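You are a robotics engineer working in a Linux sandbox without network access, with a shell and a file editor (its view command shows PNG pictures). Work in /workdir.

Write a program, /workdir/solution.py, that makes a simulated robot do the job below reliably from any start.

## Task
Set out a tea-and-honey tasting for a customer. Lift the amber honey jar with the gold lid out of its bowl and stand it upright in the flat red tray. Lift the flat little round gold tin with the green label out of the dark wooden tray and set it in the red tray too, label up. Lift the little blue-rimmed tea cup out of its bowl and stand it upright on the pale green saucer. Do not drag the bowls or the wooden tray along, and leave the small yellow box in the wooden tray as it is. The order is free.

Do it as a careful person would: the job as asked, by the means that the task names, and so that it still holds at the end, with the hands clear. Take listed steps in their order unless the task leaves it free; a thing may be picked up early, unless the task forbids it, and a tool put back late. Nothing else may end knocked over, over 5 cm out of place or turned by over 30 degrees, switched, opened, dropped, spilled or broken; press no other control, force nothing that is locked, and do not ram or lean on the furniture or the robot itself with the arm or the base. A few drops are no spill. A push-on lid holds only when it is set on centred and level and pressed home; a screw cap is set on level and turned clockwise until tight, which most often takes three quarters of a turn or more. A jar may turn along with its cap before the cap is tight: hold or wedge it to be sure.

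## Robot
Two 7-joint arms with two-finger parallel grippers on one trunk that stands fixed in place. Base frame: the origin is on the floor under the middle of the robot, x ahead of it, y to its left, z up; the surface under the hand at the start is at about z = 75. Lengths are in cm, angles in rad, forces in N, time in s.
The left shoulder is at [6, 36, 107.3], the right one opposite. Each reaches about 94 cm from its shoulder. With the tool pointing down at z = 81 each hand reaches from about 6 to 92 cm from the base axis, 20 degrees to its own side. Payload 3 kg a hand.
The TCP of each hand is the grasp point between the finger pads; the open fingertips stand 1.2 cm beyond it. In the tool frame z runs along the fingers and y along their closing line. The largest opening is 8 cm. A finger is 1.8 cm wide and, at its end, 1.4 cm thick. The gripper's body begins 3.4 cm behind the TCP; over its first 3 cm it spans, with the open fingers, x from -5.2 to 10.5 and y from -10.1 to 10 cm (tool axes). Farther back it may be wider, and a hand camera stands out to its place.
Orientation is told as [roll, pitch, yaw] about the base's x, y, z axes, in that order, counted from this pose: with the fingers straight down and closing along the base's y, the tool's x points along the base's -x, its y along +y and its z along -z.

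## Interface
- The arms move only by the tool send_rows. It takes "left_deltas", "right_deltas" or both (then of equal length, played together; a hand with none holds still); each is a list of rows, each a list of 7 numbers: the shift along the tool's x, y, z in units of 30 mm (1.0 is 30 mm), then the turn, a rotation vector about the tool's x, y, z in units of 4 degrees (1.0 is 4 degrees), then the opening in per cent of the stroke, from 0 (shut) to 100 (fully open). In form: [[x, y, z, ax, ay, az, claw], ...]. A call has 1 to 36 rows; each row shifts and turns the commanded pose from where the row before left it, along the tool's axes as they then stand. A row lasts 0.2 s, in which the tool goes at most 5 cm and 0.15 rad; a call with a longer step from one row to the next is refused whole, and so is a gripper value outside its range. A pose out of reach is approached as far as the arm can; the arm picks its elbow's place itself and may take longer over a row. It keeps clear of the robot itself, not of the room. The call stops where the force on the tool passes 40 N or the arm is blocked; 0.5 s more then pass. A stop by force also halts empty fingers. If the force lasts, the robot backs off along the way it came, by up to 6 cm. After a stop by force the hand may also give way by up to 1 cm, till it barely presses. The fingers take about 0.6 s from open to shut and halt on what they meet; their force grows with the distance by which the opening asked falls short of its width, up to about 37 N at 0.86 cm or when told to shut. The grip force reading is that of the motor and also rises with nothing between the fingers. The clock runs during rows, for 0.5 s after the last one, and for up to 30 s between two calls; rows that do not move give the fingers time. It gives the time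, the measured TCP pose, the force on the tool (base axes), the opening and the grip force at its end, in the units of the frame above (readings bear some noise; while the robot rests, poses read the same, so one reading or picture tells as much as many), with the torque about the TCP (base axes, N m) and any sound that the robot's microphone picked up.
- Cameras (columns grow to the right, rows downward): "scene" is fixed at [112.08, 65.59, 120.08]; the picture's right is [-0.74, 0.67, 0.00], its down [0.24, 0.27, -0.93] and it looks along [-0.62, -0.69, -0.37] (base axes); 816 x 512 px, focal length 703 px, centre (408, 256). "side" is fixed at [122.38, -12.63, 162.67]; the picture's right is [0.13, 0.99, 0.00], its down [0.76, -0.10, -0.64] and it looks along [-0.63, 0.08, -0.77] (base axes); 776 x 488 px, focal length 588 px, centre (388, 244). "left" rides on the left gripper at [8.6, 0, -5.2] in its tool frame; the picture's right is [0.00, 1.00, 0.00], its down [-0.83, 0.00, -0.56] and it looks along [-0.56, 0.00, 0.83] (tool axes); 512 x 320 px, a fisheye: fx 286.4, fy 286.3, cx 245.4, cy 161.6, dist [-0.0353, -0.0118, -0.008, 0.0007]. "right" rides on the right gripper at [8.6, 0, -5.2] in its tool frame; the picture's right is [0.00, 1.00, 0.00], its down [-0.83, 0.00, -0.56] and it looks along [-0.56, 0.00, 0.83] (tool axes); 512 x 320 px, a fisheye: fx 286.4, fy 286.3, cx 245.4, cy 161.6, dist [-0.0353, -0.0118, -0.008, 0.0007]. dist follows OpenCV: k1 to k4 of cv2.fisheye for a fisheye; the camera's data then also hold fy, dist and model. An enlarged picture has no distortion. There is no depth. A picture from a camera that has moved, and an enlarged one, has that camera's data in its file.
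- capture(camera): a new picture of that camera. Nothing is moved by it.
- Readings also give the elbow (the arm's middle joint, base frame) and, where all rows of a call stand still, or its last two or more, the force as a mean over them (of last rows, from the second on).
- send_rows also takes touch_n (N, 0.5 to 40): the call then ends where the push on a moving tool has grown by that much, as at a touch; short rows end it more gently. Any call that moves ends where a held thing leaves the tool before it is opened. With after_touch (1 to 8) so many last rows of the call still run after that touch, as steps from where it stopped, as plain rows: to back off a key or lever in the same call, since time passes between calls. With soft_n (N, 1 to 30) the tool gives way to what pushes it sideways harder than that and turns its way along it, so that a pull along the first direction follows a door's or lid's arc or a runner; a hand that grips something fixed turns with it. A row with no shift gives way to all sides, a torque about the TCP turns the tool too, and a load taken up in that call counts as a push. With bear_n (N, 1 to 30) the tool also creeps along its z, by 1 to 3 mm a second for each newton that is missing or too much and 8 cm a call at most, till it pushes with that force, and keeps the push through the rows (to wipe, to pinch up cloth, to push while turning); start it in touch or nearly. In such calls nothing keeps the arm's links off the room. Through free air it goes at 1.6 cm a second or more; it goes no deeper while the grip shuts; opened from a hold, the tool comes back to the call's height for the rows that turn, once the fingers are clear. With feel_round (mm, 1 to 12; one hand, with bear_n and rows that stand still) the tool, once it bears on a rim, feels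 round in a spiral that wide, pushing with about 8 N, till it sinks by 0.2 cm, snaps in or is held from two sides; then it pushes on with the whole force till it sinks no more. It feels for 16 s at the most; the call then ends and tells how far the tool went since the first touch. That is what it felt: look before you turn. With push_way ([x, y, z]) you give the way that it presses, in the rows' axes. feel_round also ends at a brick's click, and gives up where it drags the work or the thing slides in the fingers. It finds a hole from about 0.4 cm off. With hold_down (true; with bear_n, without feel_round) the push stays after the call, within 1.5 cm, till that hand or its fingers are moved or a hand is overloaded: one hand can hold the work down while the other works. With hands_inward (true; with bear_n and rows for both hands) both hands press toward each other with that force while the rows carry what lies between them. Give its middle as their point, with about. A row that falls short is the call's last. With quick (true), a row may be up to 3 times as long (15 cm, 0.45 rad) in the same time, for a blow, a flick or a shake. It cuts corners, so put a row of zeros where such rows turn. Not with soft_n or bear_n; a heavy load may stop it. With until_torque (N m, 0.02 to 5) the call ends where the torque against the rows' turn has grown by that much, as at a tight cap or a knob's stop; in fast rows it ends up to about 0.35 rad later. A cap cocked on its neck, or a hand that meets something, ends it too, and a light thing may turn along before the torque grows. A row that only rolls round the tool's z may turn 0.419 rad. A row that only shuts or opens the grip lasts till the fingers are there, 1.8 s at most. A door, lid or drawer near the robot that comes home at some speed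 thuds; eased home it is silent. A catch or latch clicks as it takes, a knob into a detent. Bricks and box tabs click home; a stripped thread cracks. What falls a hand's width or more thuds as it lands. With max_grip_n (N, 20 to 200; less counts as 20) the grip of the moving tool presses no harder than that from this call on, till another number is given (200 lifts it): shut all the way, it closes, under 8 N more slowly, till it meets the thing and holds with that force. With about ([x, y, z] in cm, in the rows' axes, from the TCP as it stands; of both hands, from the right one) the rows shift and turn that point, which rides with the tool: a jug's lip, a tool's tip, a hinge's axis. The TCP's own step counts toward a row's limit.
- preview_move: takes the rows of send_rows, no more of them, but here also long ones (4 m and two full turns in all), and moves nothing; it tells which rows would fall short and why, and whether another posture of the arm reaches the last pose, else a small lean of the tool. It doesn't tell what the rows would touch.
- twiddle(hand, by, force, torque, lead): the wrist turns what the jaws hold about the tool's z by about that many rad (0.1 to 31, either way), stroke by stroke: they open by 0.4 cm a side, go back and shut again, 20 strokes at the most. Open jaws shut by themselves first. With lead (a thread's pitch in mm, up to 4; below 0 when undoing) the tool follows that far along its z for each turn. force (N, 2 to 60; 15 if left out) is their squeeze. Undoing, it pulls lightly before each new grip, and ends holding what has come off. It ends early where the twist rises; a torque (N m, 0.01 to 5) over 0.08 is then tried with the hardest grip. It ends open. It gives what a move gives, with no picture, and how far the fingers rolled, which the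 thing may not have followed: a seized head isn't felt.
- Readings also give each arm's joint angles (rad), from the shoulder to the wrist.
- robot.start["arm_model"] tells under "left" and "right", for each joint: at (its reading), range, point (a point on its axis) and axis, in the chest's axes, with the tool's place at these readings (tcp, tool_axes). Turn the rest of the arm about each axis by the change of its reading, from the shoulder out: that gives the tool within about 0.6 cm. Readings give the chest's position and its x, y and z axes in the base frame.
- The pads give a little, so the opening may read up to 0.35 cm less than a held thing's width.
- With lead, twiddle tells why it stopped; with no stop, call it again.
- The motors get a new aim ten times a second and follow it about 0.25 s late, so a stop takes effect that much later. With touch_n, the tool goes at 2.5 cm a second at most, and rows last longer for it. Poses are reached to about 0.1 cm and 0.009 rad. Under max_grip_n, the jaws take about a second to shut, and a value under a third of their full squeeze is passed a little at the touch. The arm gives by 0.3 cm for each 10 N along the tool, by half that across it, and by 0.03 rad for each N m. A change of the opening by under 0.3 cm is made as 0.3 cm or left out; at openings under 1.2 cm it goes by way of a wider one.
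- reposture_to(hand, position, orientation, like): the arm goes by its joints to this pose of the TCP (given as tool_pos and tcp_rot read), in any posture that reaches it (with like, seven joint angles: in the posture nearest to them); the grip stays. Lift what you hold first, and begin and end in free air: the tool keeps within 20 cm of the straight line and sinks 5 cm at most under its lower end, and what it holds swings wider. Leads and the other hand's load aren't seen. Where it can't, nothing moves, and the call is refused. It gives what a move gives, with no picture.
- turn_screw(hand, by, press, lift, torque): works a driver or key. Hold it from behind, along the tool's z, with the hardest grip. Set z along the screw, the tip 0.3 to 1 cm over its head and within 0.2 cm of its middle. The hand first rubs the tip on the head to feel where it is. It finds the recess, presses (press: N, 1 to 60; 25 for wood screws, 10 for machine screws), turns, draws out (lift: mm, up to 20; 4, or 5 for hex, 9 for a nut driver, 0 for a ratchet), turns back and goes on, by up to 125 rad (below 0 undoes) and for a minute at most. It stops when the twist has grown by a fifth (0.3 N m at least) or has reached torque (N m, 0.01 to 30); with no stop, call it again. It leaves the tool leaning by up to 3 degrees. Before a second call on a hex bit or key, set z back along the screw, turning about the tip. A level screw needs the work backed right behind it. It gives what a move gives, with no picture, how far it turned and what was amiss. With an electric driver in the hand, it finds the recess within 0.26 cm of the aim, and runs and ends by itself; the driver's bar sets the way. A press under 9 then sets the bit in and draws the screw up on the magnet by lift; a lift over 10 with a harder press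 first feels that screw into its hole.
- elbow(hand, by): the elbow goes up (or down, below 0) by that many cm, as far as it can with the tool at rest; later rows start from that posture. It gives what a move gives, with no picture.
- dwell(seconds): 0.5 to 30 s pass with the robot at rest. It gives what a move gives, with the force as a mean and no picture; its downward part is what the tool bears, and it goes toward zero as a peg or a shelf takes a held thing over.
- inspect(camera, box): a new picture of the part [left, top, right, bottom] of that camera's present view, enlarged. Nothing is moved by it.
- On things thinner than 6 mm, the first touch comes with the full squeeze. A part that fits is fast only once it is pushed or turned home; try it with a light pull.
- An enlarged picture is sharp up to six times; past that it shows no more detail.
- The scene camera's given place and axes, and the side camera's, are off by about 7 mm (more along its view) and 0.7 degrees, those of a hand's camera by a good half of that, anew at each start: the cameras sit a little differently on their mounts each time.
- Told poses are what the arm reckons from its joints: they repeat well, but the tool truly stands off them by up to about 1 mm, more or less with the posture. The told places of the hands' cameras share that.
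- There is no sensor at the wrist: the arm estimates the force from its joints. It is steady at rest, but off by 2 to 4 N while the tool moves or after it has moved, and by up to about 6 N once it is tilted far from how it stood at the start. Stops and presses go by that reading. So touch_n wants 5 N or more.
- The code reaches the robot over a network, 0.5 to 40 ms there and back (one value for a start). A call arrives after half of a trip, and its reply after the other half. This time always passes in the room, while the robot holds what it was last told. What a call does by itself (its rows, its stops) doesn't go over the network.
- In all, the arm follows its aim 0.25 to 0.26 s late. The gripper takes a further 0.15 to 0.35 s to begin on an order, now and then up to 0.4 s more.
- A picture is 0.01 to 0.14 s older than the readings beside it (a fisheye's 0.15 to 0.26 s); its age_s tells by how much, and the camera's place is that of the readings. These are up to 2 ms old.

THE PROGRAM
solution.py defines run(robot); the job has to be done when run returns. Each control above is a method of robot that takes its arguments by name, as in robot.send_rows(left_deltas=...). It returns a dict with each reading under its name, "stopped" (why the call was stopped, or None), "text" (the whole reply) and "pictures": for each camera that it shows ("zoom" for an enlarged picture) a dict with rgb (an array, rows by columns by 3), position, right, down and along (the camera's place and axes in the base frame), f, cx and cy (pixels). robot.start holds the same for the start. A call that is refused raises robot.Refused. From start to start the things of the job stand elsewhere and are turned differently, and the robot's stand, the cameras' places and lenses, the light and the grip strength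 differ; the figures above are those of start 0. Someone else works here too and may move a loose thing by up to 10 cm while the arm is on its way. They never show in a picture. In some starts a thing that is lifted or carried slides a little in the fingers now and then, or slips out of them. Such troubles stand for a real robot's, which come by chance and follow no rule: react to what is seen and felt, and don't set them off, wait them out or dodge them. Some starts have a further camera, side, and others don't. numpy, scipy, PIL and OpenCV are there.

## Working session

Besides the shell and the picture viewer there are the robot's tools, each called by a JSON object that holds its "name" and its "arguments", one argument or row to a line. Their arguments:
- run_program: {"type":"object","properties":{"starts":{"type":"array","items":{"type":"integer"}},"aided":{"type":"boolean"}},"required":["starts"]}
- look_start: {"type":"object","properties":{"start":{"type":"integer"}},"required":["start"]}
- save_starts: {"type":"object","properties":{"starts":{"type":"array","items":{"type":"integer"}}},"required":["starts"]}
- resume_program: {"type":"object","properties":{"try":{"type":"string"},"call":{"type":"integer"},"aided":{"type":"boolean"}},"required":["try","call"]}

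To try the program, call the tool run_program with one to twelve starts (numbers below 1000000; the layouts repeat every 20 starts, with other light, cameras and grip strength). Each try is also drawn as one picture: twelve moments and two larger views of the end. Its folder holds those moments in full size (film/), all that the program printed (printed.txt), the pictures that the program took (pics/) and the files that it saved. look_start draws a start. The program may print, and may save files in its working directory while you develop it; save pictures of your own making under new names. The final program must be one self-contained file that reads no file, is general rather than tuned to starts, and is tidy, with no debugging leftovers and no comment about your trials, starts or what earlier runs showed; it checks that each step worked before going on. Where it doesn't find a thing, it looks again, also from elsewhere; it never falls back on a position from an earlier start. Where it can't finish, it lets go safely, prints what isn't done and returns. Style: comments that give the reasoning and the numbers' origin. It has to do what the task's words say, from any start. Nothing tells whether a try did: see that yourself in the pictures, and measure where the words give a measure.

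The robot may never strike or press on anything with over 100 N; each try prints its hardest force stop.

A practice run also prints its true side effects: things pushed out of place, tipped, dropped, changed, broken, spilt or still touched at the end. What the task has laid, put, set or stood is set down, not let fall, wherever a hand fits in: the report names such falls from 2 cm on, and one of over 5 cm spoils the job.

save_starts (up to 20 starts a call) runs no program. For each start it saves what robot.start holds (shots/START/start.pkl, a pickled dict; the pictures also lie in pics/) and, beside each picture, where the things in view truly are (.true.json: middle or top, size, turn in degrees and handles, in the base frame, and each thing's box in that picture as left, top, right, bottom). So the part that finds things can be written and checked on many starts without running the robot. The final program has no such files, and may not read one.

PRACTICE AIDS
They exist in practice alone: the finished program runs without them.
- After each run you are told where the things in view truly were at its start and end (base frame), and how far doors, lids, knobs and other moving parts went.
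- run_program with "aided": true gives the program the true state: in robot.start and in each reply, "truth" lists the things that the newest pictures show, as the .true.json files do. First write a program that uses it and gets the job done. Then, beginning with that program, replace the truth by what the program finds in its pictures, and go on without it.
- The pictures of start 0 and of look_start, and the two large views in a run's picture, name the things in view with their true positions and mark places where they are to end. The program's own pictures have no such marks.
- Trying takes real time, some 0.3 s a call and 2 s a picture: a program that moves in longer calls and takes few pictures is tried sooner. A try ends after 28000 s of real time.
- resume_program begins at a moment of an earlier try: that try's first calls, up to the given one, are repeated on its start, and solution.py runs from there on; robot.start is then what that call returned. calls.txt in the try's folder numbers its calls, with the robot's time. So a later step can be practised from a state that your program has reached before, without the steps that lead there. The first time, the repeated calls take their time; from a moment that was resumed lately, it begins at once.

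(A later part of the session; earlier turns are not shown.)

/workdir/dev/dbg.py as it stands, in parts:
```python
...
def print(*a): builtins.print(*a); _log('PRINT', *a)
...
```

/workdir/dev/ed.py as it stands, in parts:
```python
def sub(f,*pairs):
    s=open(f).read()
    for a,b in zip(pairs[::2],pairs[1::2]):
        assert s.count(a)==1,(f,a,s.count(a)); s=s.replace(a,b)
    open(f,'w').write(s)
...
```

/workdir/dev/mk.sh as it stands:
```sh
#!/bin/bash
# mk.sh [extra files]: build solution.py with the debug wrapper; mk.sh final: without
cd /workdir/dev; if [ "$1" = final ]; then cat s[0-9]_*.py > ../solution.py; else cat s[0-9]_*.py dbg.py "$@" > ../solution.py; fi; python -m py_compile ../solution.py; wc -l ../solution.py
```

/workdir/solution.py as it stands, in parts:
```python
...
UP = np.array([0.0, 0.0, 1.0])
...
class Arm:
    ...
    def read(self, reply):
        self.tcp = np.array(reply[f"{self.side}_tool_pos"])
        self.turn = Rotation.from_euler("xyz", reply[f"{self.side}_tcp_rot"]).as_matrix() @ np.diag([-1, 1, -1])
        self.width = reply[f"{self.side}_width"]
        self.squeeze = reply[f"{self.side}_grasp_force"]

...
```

```bash
sed -n 420,800p /workdir/solution.py
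```

```text
    depths = np.arange(-0.8, 4.0, 0.05)
    points = thing.top + thing.kind.circle * spokes - depths[:, None, None] * thing.axis
    colour = np.nan_to_num(picture.sample(thing.kind.colour(picture), points), nan=1.0)
    ended = np.quantile(colour, 0.8 if thing.kind is TIN else 0.5, axis=1) < 0.5  # the label bears print
    skirt = 0.45 if thing.kind is JAR else 0.0
    return depths[ended.argmax()] - skirt if ended.any() and not ended[0] else None


def white_balance(picture, near):
    """The gains that give the commonest colour about a point, which is the counter's, its set value."""
    points = grid(near, 12, 0.5, np.diag([1, 2, 1]))
    colours = picture.sample(picture.rgb, points).reshape(-1, 3)
    colours = colours[np.isfinite(colours).all(1)]
    tints = np.log(colours[:, ::2] / colours[:, 1:2])
    alike = np.linalg.norm(tints[::7, None] - tints, axis=-1) < 0.05
    return COUNTER_RGB / (np.median(colours[alike[alike.sum(1).argmax()]], 0) - 4)


def camera_error(picture, tcp, turn):
    """How far the camera sits off its told place (tool axes), from a picture of the shut pads.

    Their side is a dark rectangle between light fingers: at x = 0.9, 1.654 wide, up to z = 1.04.
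    Its place in the picture gives the error across the view, its width the error along it.
    """
    x, half, end, cell = 0.9, 0.827, 1.04, 0.04
    points = grid(tcp + turn @ [x, 0, end], 2.8, cell, turn[:, 1:])
    y, z, _ = grid(0 * UP, 1.3, cell).transpose(2, 0, 1)
    pads = (abs(y) < half) & (z < 0)
    around = (abs(y) < 1.2) & (z < 0.3) & ~pads
    plan = picture.sample(np.log(picture.light), points)
    score = correlate(plan, around / around.sum() - pads / pads.sum())
    shift = points.reshape(-1, 3)[score.argmax()] - points.mean((0, 1))

    outline = [([x, side * half, z], [0, side, 0]) for side in (-1, 1) for z in np.linspace(-0.25, 0.85, 12)]
    outline += [([x, y, end], [0, 0, 1]) for y in np.linspace(-0.65, 0.65, 12)]
    points, outward = np.array(outline).transpose(1, 0, 2) @ turn.T
    for reach in (0.2, 0.1):
        off, strength = trace_edge(picture, -np.sqrt(picture.light), tcp + points + shift, outward,
                                   np.cross(turn[:, 0], outward), reach)
        fit = least_squares(lambda s: off(tcp + points + s), shift, loss="cauchy", f_scale=0.03)
        shift = fit.x
    good = (abs(fit.fun) < 0.03) & (strength > 0.1)
    return -shift @ turn if good.mean() > 0.85 and np.linalg.norm(shift) < 2 else None


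# ------------------------------------------------------------------------------------------------
# The arms
# ------------------------------------------------------------------------------------------------

FULL_OPENING = 8.0
TIP = 1.2               # the fingertips stand this far beyond the TCP ...
PALM = 3.4              # ... and the gripper's body begins this far behind it
REACH = 70.8            # shoulder to wrist; the stretched arm has 71.9
TRAVEL = COUNTER + 21   # with the TCP this high, the empty hand clears even the open gift box (19)
TOUCH = 6.5             # N; the force estimate wanders by up to 4 N in free motion


class Setback(Exception):
    """A step did not work out; the job looks again and starts that thing anew."""


def attitude(heading, tilt):
    """Tool axes with the camera toward `heading` and the fingers tilted that way from straight down.

    Heading away from the robot, a tilt adds reach, lifts the camera and steepens its view.
    """
    ahead = level(heading)
    x, z = ahead * np.cos(tilt) + UP * np.sin(tilt), ahead * np.sin(tilt) - UP * np.cos(tilt)
    return np.stack([x, np.cross(z, x), z], -1)


def finger_points(opening, side):
    """One finger's corners in tool axes: 1.8 wide, 1.4 thick at its end, flaring toward the body."""
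    section = [(0.0, TIP), (0.45, TIP), (0.9, TIP), (1.35, TIP), (1.35, -0.5), (2.0, -1.4), (2.65, -2.2),
               (2.65, -PALM), (0.0, -0.6)]
    return np.array([[x, side * (opening / 2 + y), z] for x in (-0.9, 0, 0.9) for y, z in section])


def body_points():
    """The underside of the gripper's body, and of the camera's bracket across it, in tool axes."""
    body = [[x, y, z] for x, z in ((-3, -5), (-2, -PALM), (2, -PALM), (3, -5)) for y in np.linspace(-10, 10, 17)]
    bracket = [[x, y, -PALM] for x in np.linspace(-5.2, 10.5, 13) for y in (-2.5, 0, 2.5)]
    return np.array(body + bracket)


class Arm:
    def __init__(self, robot, side):
        self.robot, self.side = robot, side
        self.mirror = 1 if side == "left" else -1
        self.shoulder = np.add(robot.start["chest position"], robot.start["arm_model"][side]["point"][0])
        self.read(robot.start)
        self.opening = FULL_OPENING
        self.lens = robot.start["pictures"][side]
        first = Picture(self.lens)
        self.camera_place = (first.place - self.tcp) @ self.turn
        self.camera_axes = first.axes @ self.turn
        self.camera_error, self.gains = np.zeros(3), np.ones(3)

    def read(self, reply):
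        self.tcp = np.array(reply[f"{self.side}_tool_pos"])
        self.turn = Rotation.from_euler("xyz", reply[f"{self.side}_tcp_rot"]).as_matrix() @ np.diag([-1, 1, -1])
        self.width = reply[f"{self.side}_width"]
        self.squeeze = reply[f"{self.side}_grasp_force"]

    # -- what it can reach -------------------------------------------------------------------------

    def bearing(self, point):
        away = point - self.shoulder
        return np.arctan2(away[..., 1], away[..., 0])

    def roll(self, tcp, turn):
        """How far the wrist is rolled back from 'camera on the far side'; it has -29 to 299 degrees."""
        x = turn[:, 0] @ tipped(-turn[:, 2])
        roll = self.mirror * (np.arctan2(x[1], x[0]) - self.bearing(tcp))
        return (roll + 45 * DEG) % (360 * DEG) - 45 * DEG

    def stretch(self, tcp, turn):
        """Distance from the shoulder to the wrist, which is 20.7 behind the TCP and 8.8 off its axis."""
        to_shoulder = self.shoulder - (tcp - 20.7 * turn[..., 2])
        along = (to_shoulder * turn[..., 2]).sum(-1)
        return np.hypot(along, np.linalg.norm(np.cross(to_shoulder, turn[..., 2]), axis=-1) - 8.8)

    def can_follow(self, poses):
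        rows = self.rows(poses, step=30, swing=0.8)
        text = self.robot.preview_move(**{f"{self.side}_deltas": rows[:36]})["text"]
        return "fall short" not in text or "other arm" in text  # that one will be out of the way by then

    # -- moving ------------------------------------------------------------------------------------

    def rows(self, poses, step, swing=0.12):
        """Rows through the (tcp, turn) poses; the wrist always rolls the way that is open to it."""
        rows, tcp, turn = [], self.tcp, self.turn
        for end, end_turn in poses:
            start, fingers, roll = tcp, turn[:, 2], self.roll(tcp, turn)
            rolling, tilting = self.roll(end, end_turn) - roll, end_turn[:, 2] - fingers
            heading = self.bearing(start) + self.mirror * roll
            veer = self.bearing(end) - self.bearing(start) + self.mirror * rolling
            count = int(max(np.linalg.norm(end - start) / step, (abs(veer) + np.linalg.norm(tilting)) / swing)) + 1
            for part in np.arange(1, count + 1) / count:
                to = start + part * (end - start)
                to_turn = tipped(-unit(fingers + part * tilting)) @ attitude(heading + part * veer, 0.0)
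                spin = Rotation.from_matrix(turn.T @ to_turn).as_rotvec() / (4 * DEG)
                rows.append(np.r_[(to - tcp) @ turn / 3, spin, 100 * self.opening / FULL_OPENING].tolist())
                tcp, turn = to, to_turn
        return rows

    def move(self, poses, step=4.0, touch=None, rest=0):
        """Follow the poses, `step` cm a row, then rest for some rows. False if it was stopped."""
        rows = self.rows(poses, step) + [[0.0] * 6 + [100 * self.opening / FULL_OPENING]] * rest
        guard = {"touch_n": touch} if touch else {}
        for first in range(0, len(rows), 36):
            reply = self.robot.send_rows(**{f"{self.side}_deltas": rows[first:first + 36]}, **guard)
            self.read(reply)
            if reply["stopped"]:
                return False
        return True

    def shift(self, by, **how):
        return self.move([(self.tcp + by, self.turn)], **how)

    def set_opening(self, opening):
        self.opening = opening
        # With a hair of motion in it, the row does not wait for fingers that a thing holds back.
        self.shift(0.05 * UP, rest=5)

    def travel(self, tcp, turn, opening=FULL_OPENING):
        """Take the empty hand straight up, across above everything, and straight down."""
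        far = np.linalg.norm((tcp - self.tcp)[:2]) > 1 or np.trace(turn.T @ self.turn) < 2.99
        free = not far or self.tcp[2] > TRAVEL - 0.5 or self.move([self.raised(self.tcp, self.turn)])
        self.opening = opening
        free = free and (not far or self.move([self.raised(tcp, turn)]))
        # The rest at the end lets the arm settle: a picture is up to 0.26 s older than its pose.
        free = free and self.move([(tcp, turn)], step=2.5, rest=2)
        if not free or np.linalg.norm(self.tcp - tcp) > 1:
            raise Setback(f"the {self.side} hand did not get to {np.round(tcp, 1)}")

    def raised(self, tcp, turn):
        """The pose lifted to travelling height, drawn in a little where the arm is too short for that."""
        return self.drawn_in(at_height(tcp, max(tcp[2], TRAVEL)), turn), turn

    def drawn_in(self, tcp, turn):
        while self.stretch(tcp, turn) > REACH + 0.5:
            tcp = tcp - 0.5 * level(self.bearing(tcp))
        return tcp

    # -- looking -----------------------------------------------------------------------------------

    def face(self, point, distance, tilt, roll=0.0, opening=FULL_OPENING):
        """Aim the camera at a point from this distance."""
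        turn = attitude(self.bearing(point) + self.mirror * roll, tilt)
        tcp = point - turn @ (self.camera_place + distance * self.camera_axes[2])
        self.travel(*self.raised(tcp, turn), opening)

    def picture(self, point=None, radius=0.0, hiders=()):
        """The whole view, or a sharper enlargement of `radius` about a point. The fingers are masked."""
        if point is None:
            shot = self.robot.capture(camera=self.side)["pictures"][self.side]
        else:
            view = Picture(self.lens)
            view.place, view.axes = self.tcp + self.turn @ self.camera_place, self.camera_axes @ self.turn.T
            size = np.array(view.light.shape[::-1])
            half = min(self.lens["f"] * np.arctan2(radius, np.linalg.norm(point - view.place)), size[1] / 2)
            middle = np.clip(view.project(point), half, size - half)
            box = [int(edge) for edge in np.r_[middle - half, middle + half]]
            shot = self.robot.inspect(camera=self.side, box=box)["pictures"]["zoom"]
        fingers = [np.concatenate([finger_points(self.width + spare, side) * [1.3, 1, 1.15] for spare in (-0.4, 0.4)])
                   for side in (-1, 1)]
        return Picture(shot, self.turn @ self.camera_error, self.gains,
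                       [self.tcp + points @ self.turn.T for points in fingers] + list(hiders))

    def calibrate(self, station):
        """Find the camera's true place; where the pads show badly against the ground, try elsewhere."""
        for offset in ([0, 0, 0], [0, -14, 0], [0, 14, 0], [-8, 0, 0], [-8, -14, 0]):
            self.face(station + offset, 38, 25 * DEG, opening=0.0)
            error = camera_error(Picture(self.picture(self.tcp, 2.4).shot), self.tcp, self.turn)
            if error is not None and self.width < 0.1:
                self.camera_error = error
                return
        print(f"The {self.side} camera could not be calibrated; going by its told place.")

    def park(self):
        """Wait in front of the counter, well to the side of all that the other hand can reach."""
        self.travel(np.array([54.0, 56.0 * self.mirror, COUNTER + 28]), attitude(self.mirror * 25 * DEG, 0.0))


# ------------------------------------------------------------------------------------------------
# Planning grips and ways
# ------------------------------------------------------------------------------------------------

# Inside its bowl there is no room for a finger beside the cup, so the fingers go into the cup
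# and spread. At that depth it stops them near 2.2; told 3.0, they show whether it is still there.
CUP_ENTRY, CUP_SPREAD = 1.3, 3.0
CARRY_GAP = {TIN: 1.2, JAR: 1.8, CUP: 1.3}  # under a carried thing: room to sag, yet little to fall


@dataclass(frozen=True)
class Grip:
    """How the hand sits on a round thing, whatever the heading."""
    tilt: float         # of the fingers from the thing's axis
    depth: float        # of the TCP below the thing's top
    opening: float      # on the way in and out ...
    width: float        # ... and on the thing
    cost: float
    ahead: float = 0.0  # from the TCP to the thing's axis

    @property
    def inside(self):
        return self.width > self.opening

    @property
    def stroke(self):
        """The way in, from where the fingertips are 2 off the thing."""
        return self.depth + TIP + 2

    @property
    def top(self):
        """The middle of the thing's top in tool axes."""
        return np.array([self.ahead, 0, self.depth]) @ attitude(0.0, self.tilt)

    @property
    def points(self):
        """The room that the hand needs. The fingers' travel counts, lest they clamp a wall as well."""
        return np.concatenate([body_points()] + [finger_points(opening, side)
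                                                 for opening in (self.opening, self.width) for side in (-1, 1)])


# Only the tin's top 0.4 stands above its tray's rim: too little to carry it by, enough to slide it.
PINCH = Grip(0.0, 0.37 - TIP, 6.2, 2 * TIN.radius, 0.0)


@dataclass
class Plan:
    """The hand's pose for this grip on a thing that is taken to have this axis, and where that is to go."""
    arm: Arm
    grip: Grip
    axis: np.ndarray
    tcp: np.ndarray
    turn: np.ndarray
    onto: Kind


def grips_for(kind):
    """The grips on a thing, the best first."""
    grips, width = [], 2 * kind.radius
    for tilt in np.array([-20, -10, 0, 5, 10, 15, 20, 25, 30, 37, 45]) * DEG:
        if kind is TIN:  # the fingertips' low corner stays 0.35 above its foot, or more where cramped
            depth = kind.height - 0.35 - TIP * np.cos(tilt) - 0.9 * np.sin(abs(tilt))
            grips += [Grip(tilt, depth - less, opening, width, 2 * abs(tilt - 10 * DEG) + less + 7.0 - opening)
                      for less in (0, 0.6, 1.3) for opening in (7.0, 6.3, 5.8)]
        elif kind is JAR:  # as deep as the lid's edge lets the palm come, to get past the shoulder
            depth = (PALM - 0.35 - 3.15 * np.sin(abs(tilt))) / np.cos(tilt)
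            grips.append(Grip(tilt, depth, FULL_OPENING, width, 4 * abs(tilt - 5 * DEG)))
        elif abs(tilt) < 31 * DEG:  # in the cup it is the fingertips that have to be on its axis
            grips.append(Grip(tilt, 1.66 - TIP * np.cos(tilt), CUP_ENTRY, CUP_SPREAD, 3 * abs(tilt - 10 * DEG),
                              TIP * np.sin(tilt)))
    return sorted(grips, key=lambda grip: grip.cost)


def righted(thing, by):
    """The thing turned toward the upright, about its middle, by up to this angle."""
    axis = Rotation.from_rotvec(by * unit(np.cross(thing.axis, UP))).apply(thing.axis) if by < thing.lean else UP
    return Thing(thing.kind, thing.top + thing.kind.height / 2 * (axis - thing.axis), axis)


def clearance(points, things):
    """The least gap between each set of points and the things or the counter."""
    gaps = points[..., 2] - COUNTER
    for thing in things:
        gaps = np.minimum(gaps, thing.gap(points))
    return gaps.min(-1)


def best_pose(arm, grip, tops, things, axis=UP, costs=(0.0,)):
    """The best hand pose with this grip on a thing whose top is at one of `tops`: (cost, tcp, turn)."""
    if not len(tops):
        return np.inf, None, None
    tops = np.reshape(tops, (-1, 1, 3))
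    rolls = np.arange(-20, 281, 4 if len(tops) == 1 else 10) * DEG
    turns = tipped(axis) @ attitude(arm.bearing(tops) + arm.mirror * rolls, grip.tilt)
    tcps = tops - turns @ grip.top
    stretch = arm.stretch(tcps, turns)
    # Reach to spare is worth some tilt, as a goal may yet be moved away.
    cost = np.reshape(costs, (-1, 1)) + 0.5 * abs(rolls - 3 * DEG) + 0.02 * np.maximum(stretch - REACH + 8, 0) ** 2
    usable = (stretch < REACH) & (turns[..., 2, 2] < -np.cos(55 * DEG))
    points = tcps[usable, None] + np.einsum("nij,pj->npi", turns[usable], grip.points)
    if lean_of(axis) > 0:  # the hand comes in along the thing's axis
        points = np.concatenate([points + part * grip.stroke * axis for part in (0, 0.5, 1)], 1)
    # Heights are known well and may be cut fine; to the sides, ample room is preferred.
    room = clearance(points + 0.6 * UP, things)
    cost[usable] += np.where(clearance(points + 0.1 * UP, things) > 0.15, 3 * np.maximum(0.7 - room, 0), np.inf)
    cost[~usable] = np.inf
    best = np.unravel_index(cost.argmin(), cost.shape)
    return cost[best], tcps[best], turns[best]


def places_on(goal, kind, things):
    """Where on its goal a thing may stand, as places of its top and their costs."""
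    turn = goal.axes
    spots = grid(at_height(goal.top, COUNTER + goal.kind.floor), 8, 0.75, turn).reshape(-1, 3)
    wanted = goal.top
    if goal.kind is RED_TRAY:  # side by side, the jar at the end that it comes from
        left = turn[:, 1] * np.sign(turn[1, 1] - 0.5 * turn[0, 1])
        wanted = goal.top + (5.25 if kind is JAR else -3.0) * left
    room = -goal.outside(spots) - goal.kind.wall - (0.0 if kind is CUP else 0.5)
    for other in things:
        if other.kind in GOAL_OF:
            room = np.minimum(room, other.outside(spots) - 0.7)
    if kind is TIN and not any(other.kind is JAR and goal.outside(other.foot) < 0 for other in things):
        room = np.minimum(room, kind.radius - (spots - goal.top) @ left - 1.4)  # leaves the jar its half
    spots = spots[room > kind.radius]
    costs = (1.0 if kind is CUP else 0.5) * np.linalg.norm((spots - wanted)[:, :2], axis=1)
    return spots + kind.height * UP, costs


def place_in(home, kind, things):
    """The roomiest place for a thing in the bowl or tray that it came from, told in the same way."""
    spots = grid(at_height(home.top, COUNTER + home.kind.floor), 6, 0.2).reshape(-1, 3)
    room = np.min([-home.outside(spots) - home.kind.wall]
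                  + [other.outside(spots) for other in things if other.kind is BOX], 0)
    best = (room - 0.1 * np.linalg.norm(spots - home.top, axis=1)).argmax()
    return spots[[best]] + kind.height * UP, np.zeros(1)


def seated(thing, things):
    """The thing set exactly on what it stands on, which tells its height better than a picture does."""
    floor = COUNTER + max([0] + [other.kind.floor for other in things if other.outside(thing.foot) < 0])
    if thing.lean > 0 or abs(thing.foot[2] - floor) > 0.4:
        return thing
    return replace(thing, top=at_height(thing.top, floor + thing.kind.height))


def stands_on(thing, goal):
    """Whether a thing stands upright on the floor of its goal and well within it."""
    within = -goal.outside(thing.foot) - goal.kind.wall - thing.kind.radius
    return thing.lean < 7 * DEG and within > -0.4 and abs(thing.foot[2] - COUNTER - goal.kind.floor) < 0.7


def ground_height(spots, radius, things, ends=()):
    """The height of whatever stands within `radius` of each spot.

    What merely stands close beside one of the `ends` counts only where a spot comes closer still.
```

```bash
sed -n 800,1253p /workdir/solution.py
```

```text
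    What merely stands close beside one of the `ends` counts only where a spot comes closer still.
    """
    heights = np.full(len(spots), COUNTER)
    for thing in things:
        if thing.lean > 0:
            hull = thing.hull()
            away, top = np.linalg.norm((spots[:, None] - hull)[..., :2], axis=-1).min(1) - 0.5, hull[:, 2].max()
        else:
            away, top = thing.outside(spots), thing.top[2]
        near = away < min([radius] + [away[end] - 0.1 for end in ends if away[end] > radius - 1.3])
        heights[near] = np.maximum(heights[near], top)
    return heights


def low_way(kind, start, end, things):
    """Places for a carried thing's foot, 1.5 apart, that keep just above what lies beneath.

    The way bows to one side if that takes it past something instead of over it.
    """
    line = at_height(end - start, 0)
    parts = np.linspace(0, 1, int(np.linalg.norm(line) / 1.5) + 2)[:, None]
    aside = unit(np.cross(UP, line)) * np.minimum(1, 4 * np.minimum(parts, 1 - parts))
    ways = []
    for bow in (0, -3, 3, -5.5, 5.5) if len(parts) > 11 else (0,):
        spots = start + parts * line + bow * aside
        heights = ground_height(spots, kind.radius + 1.0, things, ends=(0, -1)) + CARRY_GAP[kind]
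        exposure = np.linalg.norm(np.diff(spots, axis=0), axis=1) @ (heights[1:] - COUNTER)  # length times height
        ways.append((exposure + 15 * heights.max() + 0.5 * abs(bow), spots, heights))
    _, spots, heights = min(ways, key=lambda way: way[0])
    # It is up one place before an edge, and climbs and sinks by 2 a place at the most.
    apart = abs(np.arange(len(spots))[:, None] - np.arange(len(spots)))
    spots[:, 2] = (heights - 2 * np.maximum(apart - 1, 0)).max(1)
    return np.vstack([spots, at_height(end, heights[-1])])
# ------------------------------------------------------------------------------------------------
# The job
# ------------------------------------------------------------------------------------------------

# Views from 38 cm onto these points cover all of the counter that the arms reach.
STATIONS = [np.array([x, y, COUNTER]) for x, y in
            ((71, 18), (71, -38), (70, 38), (70, -3), (70, -22), (70, -62), (84, 10), (84, -45))]
# Axes from which a fit finds its way to any lean, up to a tin that stands on its edge.
LEANING = [UP] + [unit(UP + np.tan(lean * DEG) * level(way * DEG))
                  for lean, step in ((20, 60), (40, 45), (62, 30), (85, 20)) for way in np.arange(0.0, 360.0, step)]
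ATTEMPTS = 8  # for each thing


class Stuck(Exception):
    """Looking again and trying again will not help with this thing."""


@dataclass
class Held:
    """What is in the hand, with its top and its axis in tool axes."""
    kind: Kind
    grip: Grip
    top: np.ndarray
    axis: np.ndarray
    askew: bool


class Job:
    def __init__(self, robot):
        self.arms = [Arm(robot, "left"), Arm(robot, "right")]
        self.arm = None      # the one at work; the other keeps out of its way
        self.things = {}     # where each kind was last seen
        self.overviews = []  # the first wide pictures, for a first idea of where things are
        self.held = None
        self.snags = []      # where the fingers met something on their way to the present thing
        self.missed_at = 0 * UP  # where a thing last failed to show from just above
        self.lifted = set()  # what has been in the hand ...
        self.dropped = set()  # ... has slipped out of it and not been set down properly since ...
        self.done = set()    # ... and was seen on its goal at the last look

    def others(self, kind):
        return [thing for thing in self.things.values() if thing.kind is not kind] + self.snags

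    def use(self, arm):
        if self.arm not in (None, arm):
            self.arm.park()
        self.arm = arm
        return arm

    def arm_for(self, point, strictly=False):
        """The arm on that side; near the middle, the one that is at work already will mostly do."""
        if self.arm and not strictly and point[1] * self.arm.mirror > -16:
            return self.arm
        return self.use(self.arms[int(point[1] < 0)])

    # -- finding -----------------------------------------------------------------------------------

    def prepare(self):
        """Calibrate both cameras in place and colour, and take a first view of the counter."""
        for arm, station in zip(self.arms, STATIONS):
            self.use(arm).calibrate(station)
            arm.face(station, 38, 25 * DEG)
            arm.gains = white_balance(arm.picture(), station + [10, 0, 0])  # well in from the counter's edge
            self.overviews.append(arm.picture())

    def hints(self, kind, pictures):
        """Where within reach wide pictures suggest that a thing is, the likeliest first."""
        if kind.circle:
            least, found = 0.08, [
                guess for picture in pictures for raised in (0.4, 1.9)  # in a tray, in a bowl
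                for guess in guess_circles(picture, kind, at_height(picture.place, COUNTER + raised + kind.height),
                                           36, count=3)]
        elif kind is WOOD_TRAY:  # shadows and the robot's foot are as dark, but the tin stands in it
            return [Thing(kind, at_height(self.things[TIN].top, COUNTER + kind.height))] if TIN in self.things else []
        else:
            least, found = 0.4, [find_patch(picture, kind, at_height(picture.place, COUNTER + kind.height), 38)
                                 for picture in pictures]
        hints = []
        for score, guess in sorted(found, key=lambda guess: -guess[0]):
            in_reach = min(np.linalg.norm((guess.top - arm.shoulder)[:2]) for arm in self.arms) < 92
            if score > least and in_reach and all(np.linalg.norm(guess.top - hint.top) > 4 for hint in hints):
                hints.append(guess)
        return hints[:3]

    def examine_flat(self, guess, roll):
        """Look down on a tray or saucer within 11 of the guess. Returns it as measured, or None."""
        kind, arm = guess.kind, self.arm_for(guess.top, strictly=roll > 0)
        arm.face(guess.top, 28, (5 if roll else 22) * DEG, roll)
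        picture = arm.picture(hiders=[thing.hull(0.3) for thing in self.things.values() if thing.kind is JAR])
        coloured, thing = find_patch(picture, kind, guess.top, 11)
        thing, edged = fit_outline([picture], thing)
        if coloured < 0.2 or edged < GOOD_FIT:
            return None
        if kind is WOOD_TRAY:
            coloured, box = find_patch(picture, BOX, thing.foot + (kind.floor + BOX.height) * UP, 4.5)
            if coloured < 0.4:
                return None
            self.things[BOX] = box
        return thing

    def examine_round(self, guess, roll):
        """Look closely at a tin, jar or cup within 4 of the guess. Returns it as measured, or None."""
        kind, arm = guess.kind, self.arm_for(guess.top, strictly=roll > 0)
        tilt = (0 if roll else 12) * DEG  # a slanting view shows a lean best
        arm.face(guess.top, 26, tilt, roll)
        picture = arm.picture(guess.top, kind.radius + 5)
        if kind is not JAR:  # its gold is too much like the counter
            guess = centred(picture, guess, kind.radius + 5)
        thing = guess = measure([picture], guess, 4 if kind is JAR else 2, LEANING)
        if guess and guess.lean > 0:  # one view leaves two ways in which a circle may lean
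            for more in np.array([28, -24]) * DEG:
                arm.face(guess.top, 26, tilt + more, roll)
                thing = measure([picture, arm.picture(guess.top, kind.radius + 3)], guess, 1.5, LEANING)
                if thing:
                    break
        if not thing:
            return None
        # A bowl's sloping sides keep a thing in its middle, and off the counter.
        bowl, in_bowl = HOME_OF[kind], kind not in self.lifted and thing.foot[2] > COUNTER + 0.3
        if kind is not TIN and (in_bowl or bowl not in self.things):
            self.things[bowl] = Thing(bowl, at_height(thing.foot, COUNTER + bowl.height))
        return thing

    def guesses(self, kind):
        """Where, and with what roll, to look for a thing: at its last place, around it, then everywhere."""
        last = self.things.get(kind)
        first = [last] if last else self.hints(kind, self.overviews)
        yield from ((guess, 0.0) for guess in first)
        for roll in np.array([0, 90, 180, 270] if first else []) * DEG:
            self.arm_for(first[0].top, strictly=True).face(first[0].top, 28, 5 * DEG, roll)
            near = [guess for guess in self.hints(kind, [self.arm.picture()])
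                    if 3 < np.linalg.norm(guess.top - first[0].top) < 16]
            yield from ((guess, roll) for guess in near + first[:bool(roll)])
        for station in STATIONS:
            self.arm_for(station, strictly=True).face(station, 34, 22 * DEG)
            yield from ((guess, 0.0) for guess in self.hints(kind, [self.arm.picture()]))

    def locate(self, kind):
        for guess, roll in self.guesses(kind):
            thing = (self.examine_round if kind.circle else self.examine_flat)(guess, roll)
            if thing:
                if np.linalg.norm(thing.top - self.things.get(kind, thing).top) > 0.7:
                    self.snags = []  # it may have been this thing that the fingers met
                self.things[kind] = thing
                return thing
        raise Stuck(f"the {kind.name} was not found")

    def note(self, kind):
        """Look for something that the hand merely has to keep clear of."""
        try:
            self.locate(kind)
        except (Setback, Stuck) as trouble:
            print(f"Going on, though {trouble}.")

    # -- picking up --------------------------------------------------------------------------------

    def places(self, kind, target):
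        return (places_on if target.kind is GOAL_OF[kind] else place_in)(target, kind, self.others(kind))

    def plan(self, thing, target):
        """The cheapest way to pick a thing that also lets it be stood on the target, or None."""
        things, (tops, costs) = self.others(thing.kind), self.places(thing.kind, target)
        # Where the hand cannot lean as far as the tin does, it takes it askew; let go, it sinks flat.
        slacks = (0, 18, 35) if thing.kind is TIN and thing.lean > 0 else (0,)
        arms = sorted(self.arms, key=lambda arm: np.linalg.norm(thing.top - arm.shoulder))
        for arm, slack in product(arms, slacks):
            taken, options = righted(thing, slack * DEG), []
            for grip in grips_for(thing.kind):
                if sum(option[0] < grip.cost + 0.5 for option in options) >= 2:
                    break  # the remaining grips can hardly do better
                if slack and (grip.opening < 6.2 or grip.depth < 0.4):
                    continue  # askew it is 6 wide, and that only about its middle
                cost, *pick = best_pose(arm, grip, taken.top, things, taken.axis)
                if np.isfinite(cost):
                    more, *place = best_pose(arm, grip, tops, things, costs=costs)
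                    options.append((grip.cost + cost + more, grip, pick, place))
            for cost, grip, pick, place in sorted(options, key=lambda option: option[0])[:10]:
                if np.isfinite(cost) and arm.can_follow([arm.raised(*pick), pick, place]):
                    return Plan(arm, grip, taken.axis, *pick, target.kind)
        return None

    def choose(self, thing, goal):
        """A plan that takes a thing to its goal, or at least to where it is easier to grip; or None."""
        home = self.things.get(HOME_OF[thing.kind])
        if not home:
            return None
        if thing.kind is TIN and stands_on(thing, home) and abs(home.local(thing.top)[1]) > 0.9:
            # No finger fits in between it and its tray's long wall, so it is first slid clear.
            turn = attitude(home.yaw, 0.0)  # closing across the tray, the fingers keep off the box
            return Plan(self.arms[int(thing.top[1] < 0)], PINCH, UP, thing.top - turn @ PINCH.top, turn, home.kind)
        return self.plan(thing, goal) or (self.plan(thing, home) if thing.lean > 0 else None)

    def approach(self, thing, plan):
        """Hover just off a thing and measure it again. From so near, the camera's error hardly counts."""
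        arm = self.use(plan.arm)
        arm.travel(plan.tcp + plan.grip.stroke * plan.axis, plan.turn, plan.grip.opening)
        seen = measure([arm.picture(thing.top, thing.kind.radius + 2)], thing, 2, [thing.axis])
        if seen and thing.lean > 0:
            return seen
        if seen and np.linalg.norm(seen.top - thing.top) < 0.8:
            return replace(thing, top=at_height(seen.top, thing.top[2]))
        if np.linalg.norm(thing.top - self.missed_at) < 0.5:
            return thing  # it has since been seen here again, so it is this view that is at fault
        self.missed_at = thing.top
        raise Setback(f"the {thing.kind.name} does not show where it was")

    def pick(self, thing, plan):
        arm, grip, tcp, turn = plan.arm, plan.grip, plan.tcp, plan.turn
        arm.move([(tcp + (grip.stroke - 1) * plan.axis, turn)])
        for _ in range(2):  # one touch may be the force estimate's doing; a second is real
            if arm.move([(tcp, turn)], step=0.4, touch=TOUCH) or np.linalg.norm(arm.tcp - tcp) < 0.4:
                break
            arm.shift(0.5 * plan.axis)
        else:
            self.snags += [Thing(SNAG, arm.tcp + turn @ [0, side * (grip.opening / 2 + 1.2), TIP])
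                           for side in (-1, 1) if not grip.inside]
            arm.move([(tcp + grip.stroke * plan.axis, turn)], step=1.0)
            raise Setback(f"the hand met something on its way in to the {thing.kind.name}")
        # A thing that is taken askew hangs lower, and counts as an upright one that has sagged.
        top = tcp + turn @ grip.top
        droop = ((top - thing.hull()) @ plan.axis).max() - thing.kind.height
        self.held = Held(thing.kind, grip, grip.top + (tcp - arm.tcp - droop * plan.axis) @ turn,
                         plan.axis @ turn, askew=droop > 0.2)
        self.snags = []
        self.lifted.add(thing.kind)
        arm.set_opening(CUP_SPREAD if grip.inside else 0.0)
        self.check_hold()

    # -- carrying and setting down -----------------------------------------------------------------

    def load(self):
        """The held thing as it hangs in the hand now."""
        arm, held = self.arm, self.held
        return Thing(held.kind, arm.tcp + arm.turn @ held.top, arm.turn @ held.axis)

    def check_hold(self):
        arm, load = self.arm, self.load()
        if self.held.grip.inside:
            holding = CUP_ENTRY + 0.2 < arm.width < CUP_SPREAD - 0.12
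        else:  # a jar that has sagged hangs by its lid, which is 0.8 narrower
            holding = -1.3 < arm.width - 2 * load.kind.radius < 0.5 and arm.squeeze > 8
        if not holding:
            self.held = None
            self.dropped.add(load.kind)
            self.things[load.kind] = Thing(load.kind, at_height(load.top, COUNTER + 0.5 + load.kind.height))
            raise Setback(f"the {load.kind.name} is not in the fingers")

    def watch_load(self):
        """Check the hold and look whether the load has sagged. Returns the picture."""
        self.check_hold()
        picture = self.arm.picture()
        drop = None if self.held.kind is CUP else sag(picture, self.load())
        if drop is not None and drop > 0.3:
            self.held.top = self.held.top - drop * self.held.axis
        return picture

    def goal_moved(self, goal):
        """Look past the load at its goal. If that is no longer where it was, note its new place."""
        arm, picture = self.arm, self.watch_load()
        if goal.kind is not GOAL_OF[self.held.kind]:
            return False
        for stepped_back in (False, True):
            picture.hide([thing.hull(0.3) for thing in [self.load(), *self.others(self.held.kind)]
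                          if thing.kind in GOAL_OF])
            coloured, seen = find_patch(picture, goal.kind, goal.top, 14, before=goal)
            if coloured > 0.15:
                if not stepped_back and (np.linalg.norm(seen.top - goal.top)
                                         + 10 * abs(np.sin(seen.yaw - goal.yaw))) < 0.9:
                    return False
                for thing in self.others(self.held.kind):
                    if thing.kind in GOAL_OF and stands_on(thing, goal):  # it has gone along
                        thing.top = seen.top + seen.axes @ goal.local(thing.top)
                self.things[goal.kind] = seen
                return True
            if not stepped_back:  # the only side that the camera does not see is behind the hand
                self.carry(arm.tcp - 7 * unit(at_height(arm.turn[:, 0], 0)), arm.turn, goal.top[2])
                picture = self.watch_load()
        raise Setback(f"the {goal.kind.name} is out of sight")

    def carry(self, tcp, turn, above=COUNTER):
        """Lift the load and take it low to over this pose, halting now and then to see how it hangs."""
        arm, load = self.arm, self.load()
        kind = load.kind
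        way = low_way(kind, load.top, tcp + turn @ self.held.top, self.others(kind))
        way[:, 2] = np.maximum(way[:, 2], above + CARRY_GAP[kind])
        upright = tipped(load.axis).T @ arm.turn
        rolls = np.linspace(arm.roll(arm.tcp, upright), arm.roll(tcp, turn), len(way))
        turns = attitude(arm.bearing(way) + arm.mirror * rolls, self.held.grip.tilt)
        free = arm.shift((way[0, 2] - load.hull()[:, 2].min()) * UP, step=1.5)
        for leg in np.array_split(np.arange(len(way)), -(-len(way) // 7)):
            self.watch_load()
            free = free and arm.move([(way[i] + kind.height * UP - turns[i] @ self.held.top, turns[i])
                                      for i in range(max(leg[0] - 1, 0), leg[-1] + 1)], step=2.6, rest=1)
        self.check_hold()
        if not free:
            raise Setback(f"the hand was stopped while carrying the {kind.name}")

    def lower(self, goal):
        """Lower the load till it stands. False if its goal was moved from under it meanwhile."""
        arm, floor = self.arm, COUNTER + goal.kind.floor
        for _ in range(5):
            height = arm.tcp[2]
            # Short rows, since a stop takes effect a quarter of a second late.
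            touched = not arm.shift(min(floor - 0.7 - self.load().foot[2], -0.6) * UP, step=0.14, touch=TOUCH)
            if self.goal_moved(goal):
                return False
            # A touch well above the floor may be the force estimate's doing, unless it comes again at once.
            if touched and (self.load().foot[2] < floor + 0.4 or height - arm.tcp[2] < 0.3):
                break
        if self.load().foot[2] > floor + 2:  # in its narrow bowl, the jar stands 1.2 high
            raise Setback(f"something is in the way under the {self.held.kind.name}")
        return True

    def release(self):
        load, held = self.load(), self.held
        self.things[load.kind], self.held = replace(load, axis=UP), None
        if not held.askew:
            self.dropped.discard(load.kind)
        self.arm.set_opening(held.grip.opening)
        self.arm.shift(5 * UP, step=1.2)

    def slide(self, onto):
        """Slide the load, barely lifted, to the roomiest place in its tray."""
        arm, (tops, _) = self.arm, self.places(self.held.kind, self.things[onto])
        way = at_height(tops[0] - self.load().top, 0)
        arm.move([(arm.tcp + by, arm.turn) for by in (0.25 * UP, 0.25 * UP + way, way)], step=0.5)
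        self.check_hold()
        self.release()

    def deliver(self, onto):
        """Stand the load on or in this kind of thing, following that if it is moved."""
        kind = self.held.kind
        for _ in range(6):
            target = self.things[onto]
            tops, costs = self.places(kind, target)
            cost, tcp, turn = best_pose(self.arm, self.held.grip, tops, self.others(kind), costs=costs)
            if np.isinf(cost):
                break
            self.carry(tcp, turn)
            if not self.goal_moved(target) and self.lower(target):
                return self.release()
        raise Setback(f"there is no place for the {kind.name} within reach")

    def let_go(self):
        """Get rid of a load safely: back where it came from, or failing that on whatever is beneath it."""
        try:
            if self.held:
                self.deliver(HOME_OF[self.held.kind])
        except Setback:
            if self.held:
                self.arm.shift((COUNTER - self.load().foot[2]) * UP, step=0.14, touch=TOUCH)
                self.release()

    # -- the whole ---------------------------------------------------------------------------------

    def bring(self, thing, goal):
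        """Pick a thing up and take it toward its goal. False if no grip fits it."""
        for _ in range(3):  # plan anew if the close look shows it to lean otherwise
            plan, planned = self.choose(thing, goal), thing
            if not plan:
                return False
            thing = self.things[thing.kind] = self.approach(planned, plan)
            if np.linalg.norm(thing.top - planned.top) < 0.8 and thing.axis @ planned.axis > np.cos(7 * DEG):
                break
        self.pick(thing, replace(plan, tcp=plan.tcp + thing.top - planned.top))
        (self.slide if plan.grip is PINCH else self.deliver)(plan.onto)
        return True

    def attempt(self, kind):
        """Look at a thing and its goal. True if it stands there; else try once to bring it there."""
        self.done.discard(kind)
        goal = self.locate(GOAL_OF[kind])
        thing = self.locate(kind)
        in_place = stands_on(thing, goal)
        if not in_place or kind in self.dropped:
            if goal.kind is RED_TRAY:  # what stands in it already, and the tray that lies on the way
                for other in [*self.done - {CUP}, WOOD_TRAY]:
                    self.note(other)
            if self.bring(seated(thing, self.others(kind)), goal):
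                return False
        if not in_place:
            raise Stuck(f"no grip fits the {kind.name}")
        self.done.add(kind)
        return True

    def settle(self, kind):
        """Keep at a thing till it is seen to stand on its goal. Returns whether it stood there at once."""
        self.snags = []
        for attempt in range(ATTEMPTS):
            try:
                if self.attempt(kind):
                    return attempt == 0
            except Setback as setback:
                print(f"Looking again, as {setback}.")
                self.let_go()
            except Stuck as reason:
                print(f"Leaving the {kind.name} for now, as {reason}.")
                break
        return False

    def run(self):
        self.prepare()
        for kind in (CUP, JAR):  # the hand has to keep clear of them and their bowls from the first
            self.note(kind)
        # The job ends with a round in which all is seen in place without being touched.
        for _ in range(3):
            if all([self.settle(kind) for kind in GOAL_OF]):
                break
        self.arm.park()


def run(robot):
    job = Job(robot)
    try:
        job.run()
    except (Setback, robot.Refused) as trouble:
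        print(f"Giving up: {trouble}")
        job.let_go()
    for kind, goal in GOAL_OF.items():
        if kind not in job.done:
            print(f"Not done: the {kind.name} does not stand on the {goal.name}.")
```

```bash
cd /workdir/dev; cat ed.py; awk 'length>120 {print FILENAME": "FNR": "length}' s[0-9]_*.py; for f in s[0-9]_*.py; do echo "== $f"; head -2 $f | cut -c1-50; echo ...; tail -3 $f | cut -c1-60; done; python -m pyflakes ../solution.py 2>&1 | head; python -m pycodestyle --max-line-length=120 ../solution.py 2>&1 | head
```

```text
def sub(f,*pairs):
    s=open(f).read()
    for a,b in zip(pairs[::2],pairs[1::2]):
        assert s.count(a)==1,(f,a,s.count(a)); s=s.replace(a,b)
    open(f,'w').write(s)
def cut(f,a,b,new):
    s=open(f).read(); i=s.index(a); j=s.index(b,i) if b else len(s); open(f,'w').write(s[:i]+new+s[j:])
== s1_head.py
"""Set out a tea-and-honey tasting: jar and tin in

...
    return np.array([point[0], point[1], z])


== s2_vision.py
# ------------------------------------------------
# Pictures and colours
...
    return -shift @ turn if good.mean() > 0.85 and np.linalg


== s3_arm.py
# ------------------------------------------------
# The arms
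...
        self.travel(np.array([54.0, 56.0 * self.mirror, COUN


== s4_plan.py
# ------------------------------------------------
# Planning grips and ways
...
    apart = abs(np.arange(len(spots))[:, None] - np.arange(l
    spots[:, 2] = (heights - 2 * np.maximum(apart - 1, 0)).m
    return np.vstack([spots, at_height(end, heights[-1])])
== s5_job.py
# ------------------------------------------------
# The job
...
    for kind, goal in GOAL_OF.items():
        if kind not in job.done:
            print(f"Not done: the {kind.name} does not stand
python3.13: No module named pyflakes
python3.13: No module named pycodestyle
```

```bash
cd /workdir/dev; printf '\n\n' >> s4_plan.py
python - <<'E'
from ed import *
sub('s2_vision.py',
"    outline = [([x, side * half, z], [0, side, 0]) for side in (-1, 1) for z in np.linspace(-0.25, 0.85, 12)]\n    outline += [([x, y, end], [0, 0, 1]) for y in np.linspace(-0.65, 0.65, 12)]\n    points, outward = np.array(outline).transpose(1, 0, 2) @ turn.T",
"    border = [([x, side * half, z], [0, side, 0]) for side in (-1, 1) for z in np.linspace(-0.25, 0.85, 12)]\n    border += [([x, y, end], [0, 0, 1]) for y in np.linspace(-0.65, 0.65, 12)]\n    points, outward = np.array(border).transpose(1, 0, 2) @ turn.T")
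sub('s5_job.py',
"""        self.arm = None      # the one at work; the other keeps out of its way
        self.things = {}     # where each kind was last seen
        self.overviews = []  # the first wide pictures, for a first idea of where things are
        self.held = None
        self.snags = []      # where the fingers met something on their way to the present thing
        self.missed_at = 0 * UP  # where a thing last failed to show from just above
        self.lifted = set()  # what has been in the hand ...
        self.dropped = set()  # ... has slipped out of it and not been set down properly since ...
        self.done = set()    # ... and was seen on its goal at the last look
""",
"""        self.arm = None          # the one at work; the other keeps out of its way
        self.held = None
        self.things = {}         # where each kind was last seen
        self.overviews = []      # the first wide pictures, for a first idea of where things are
        self.snags = []          # where the fingers met something on their way to the present thing
        self.missed_at = 0 * UP  # where a thing last failed to show from just above
        self.lifted = set()      # what has been in the hand
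        self.dropped = set()     # what has slipped out of it and not been set down properly since
        self.done = set()        # what was seen on its goal at the last look
""")
E
./mk.sh final
python - <<'E'
# names defined but never used
import ast,re,collections
src=open('/workdir/solution.py').read()
t=ast.parse(src)
names=[]
for n in ast.walk(t):
    if isinstance(n,(ast.FunctionDef,ast.ClassDef)): names.append(n.name)
for n in t.body:
    if isinstance(n,ast.Assign):
        for x in ast.walk(n.targets[0]):
            if isinstance(x,ast.Name): names.append(x.id)
    if isinstance(n,(ast.Import,ast.ImportFrom)):
        names+= [a.asname or a.name for a in n.names]
for n in names:
    if len(re.findall(r'\b'+n+r'\b',src))<2: print('unused',n)
# attributes stored but never read
st=collections.Counter(); ld=collections.Counter()
for n in ast.walk(t):
    if isinstance(n,ast.Attribute): (st if isinstance(n.ctx,ast.Store) else ld)[n.attr]+=1
print([a for a in st if a not in ld])
# locals stored but never read
for f in ast.walk(t):
    if isinstance(f,ast.FunctionDef):
        s={x.id for x in ast.walk(f) if isinstance(x,ast.Name) and isinstance(x.ctx,ast.Store)}|{a.arg for a in f.args.args}
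        l={x.id for x in ast.walk(f) if isinstance(x,ast.Name) and isinstance(x.ctx,ast.Load)}
        if s-l-{'_','self'}: print(f.name,s-l-{'_'})
E
grep -n -i "open(\|truth\|pickle\|trial\|start [0-9]" /workdir/solution.py; ls /workdir
```

```text
1255 ../solution.py
unused __post_init__
[]
__pycache__
dev
dev_bak1
dev_bak2
pics
runs
shots
solution.py
start0
```

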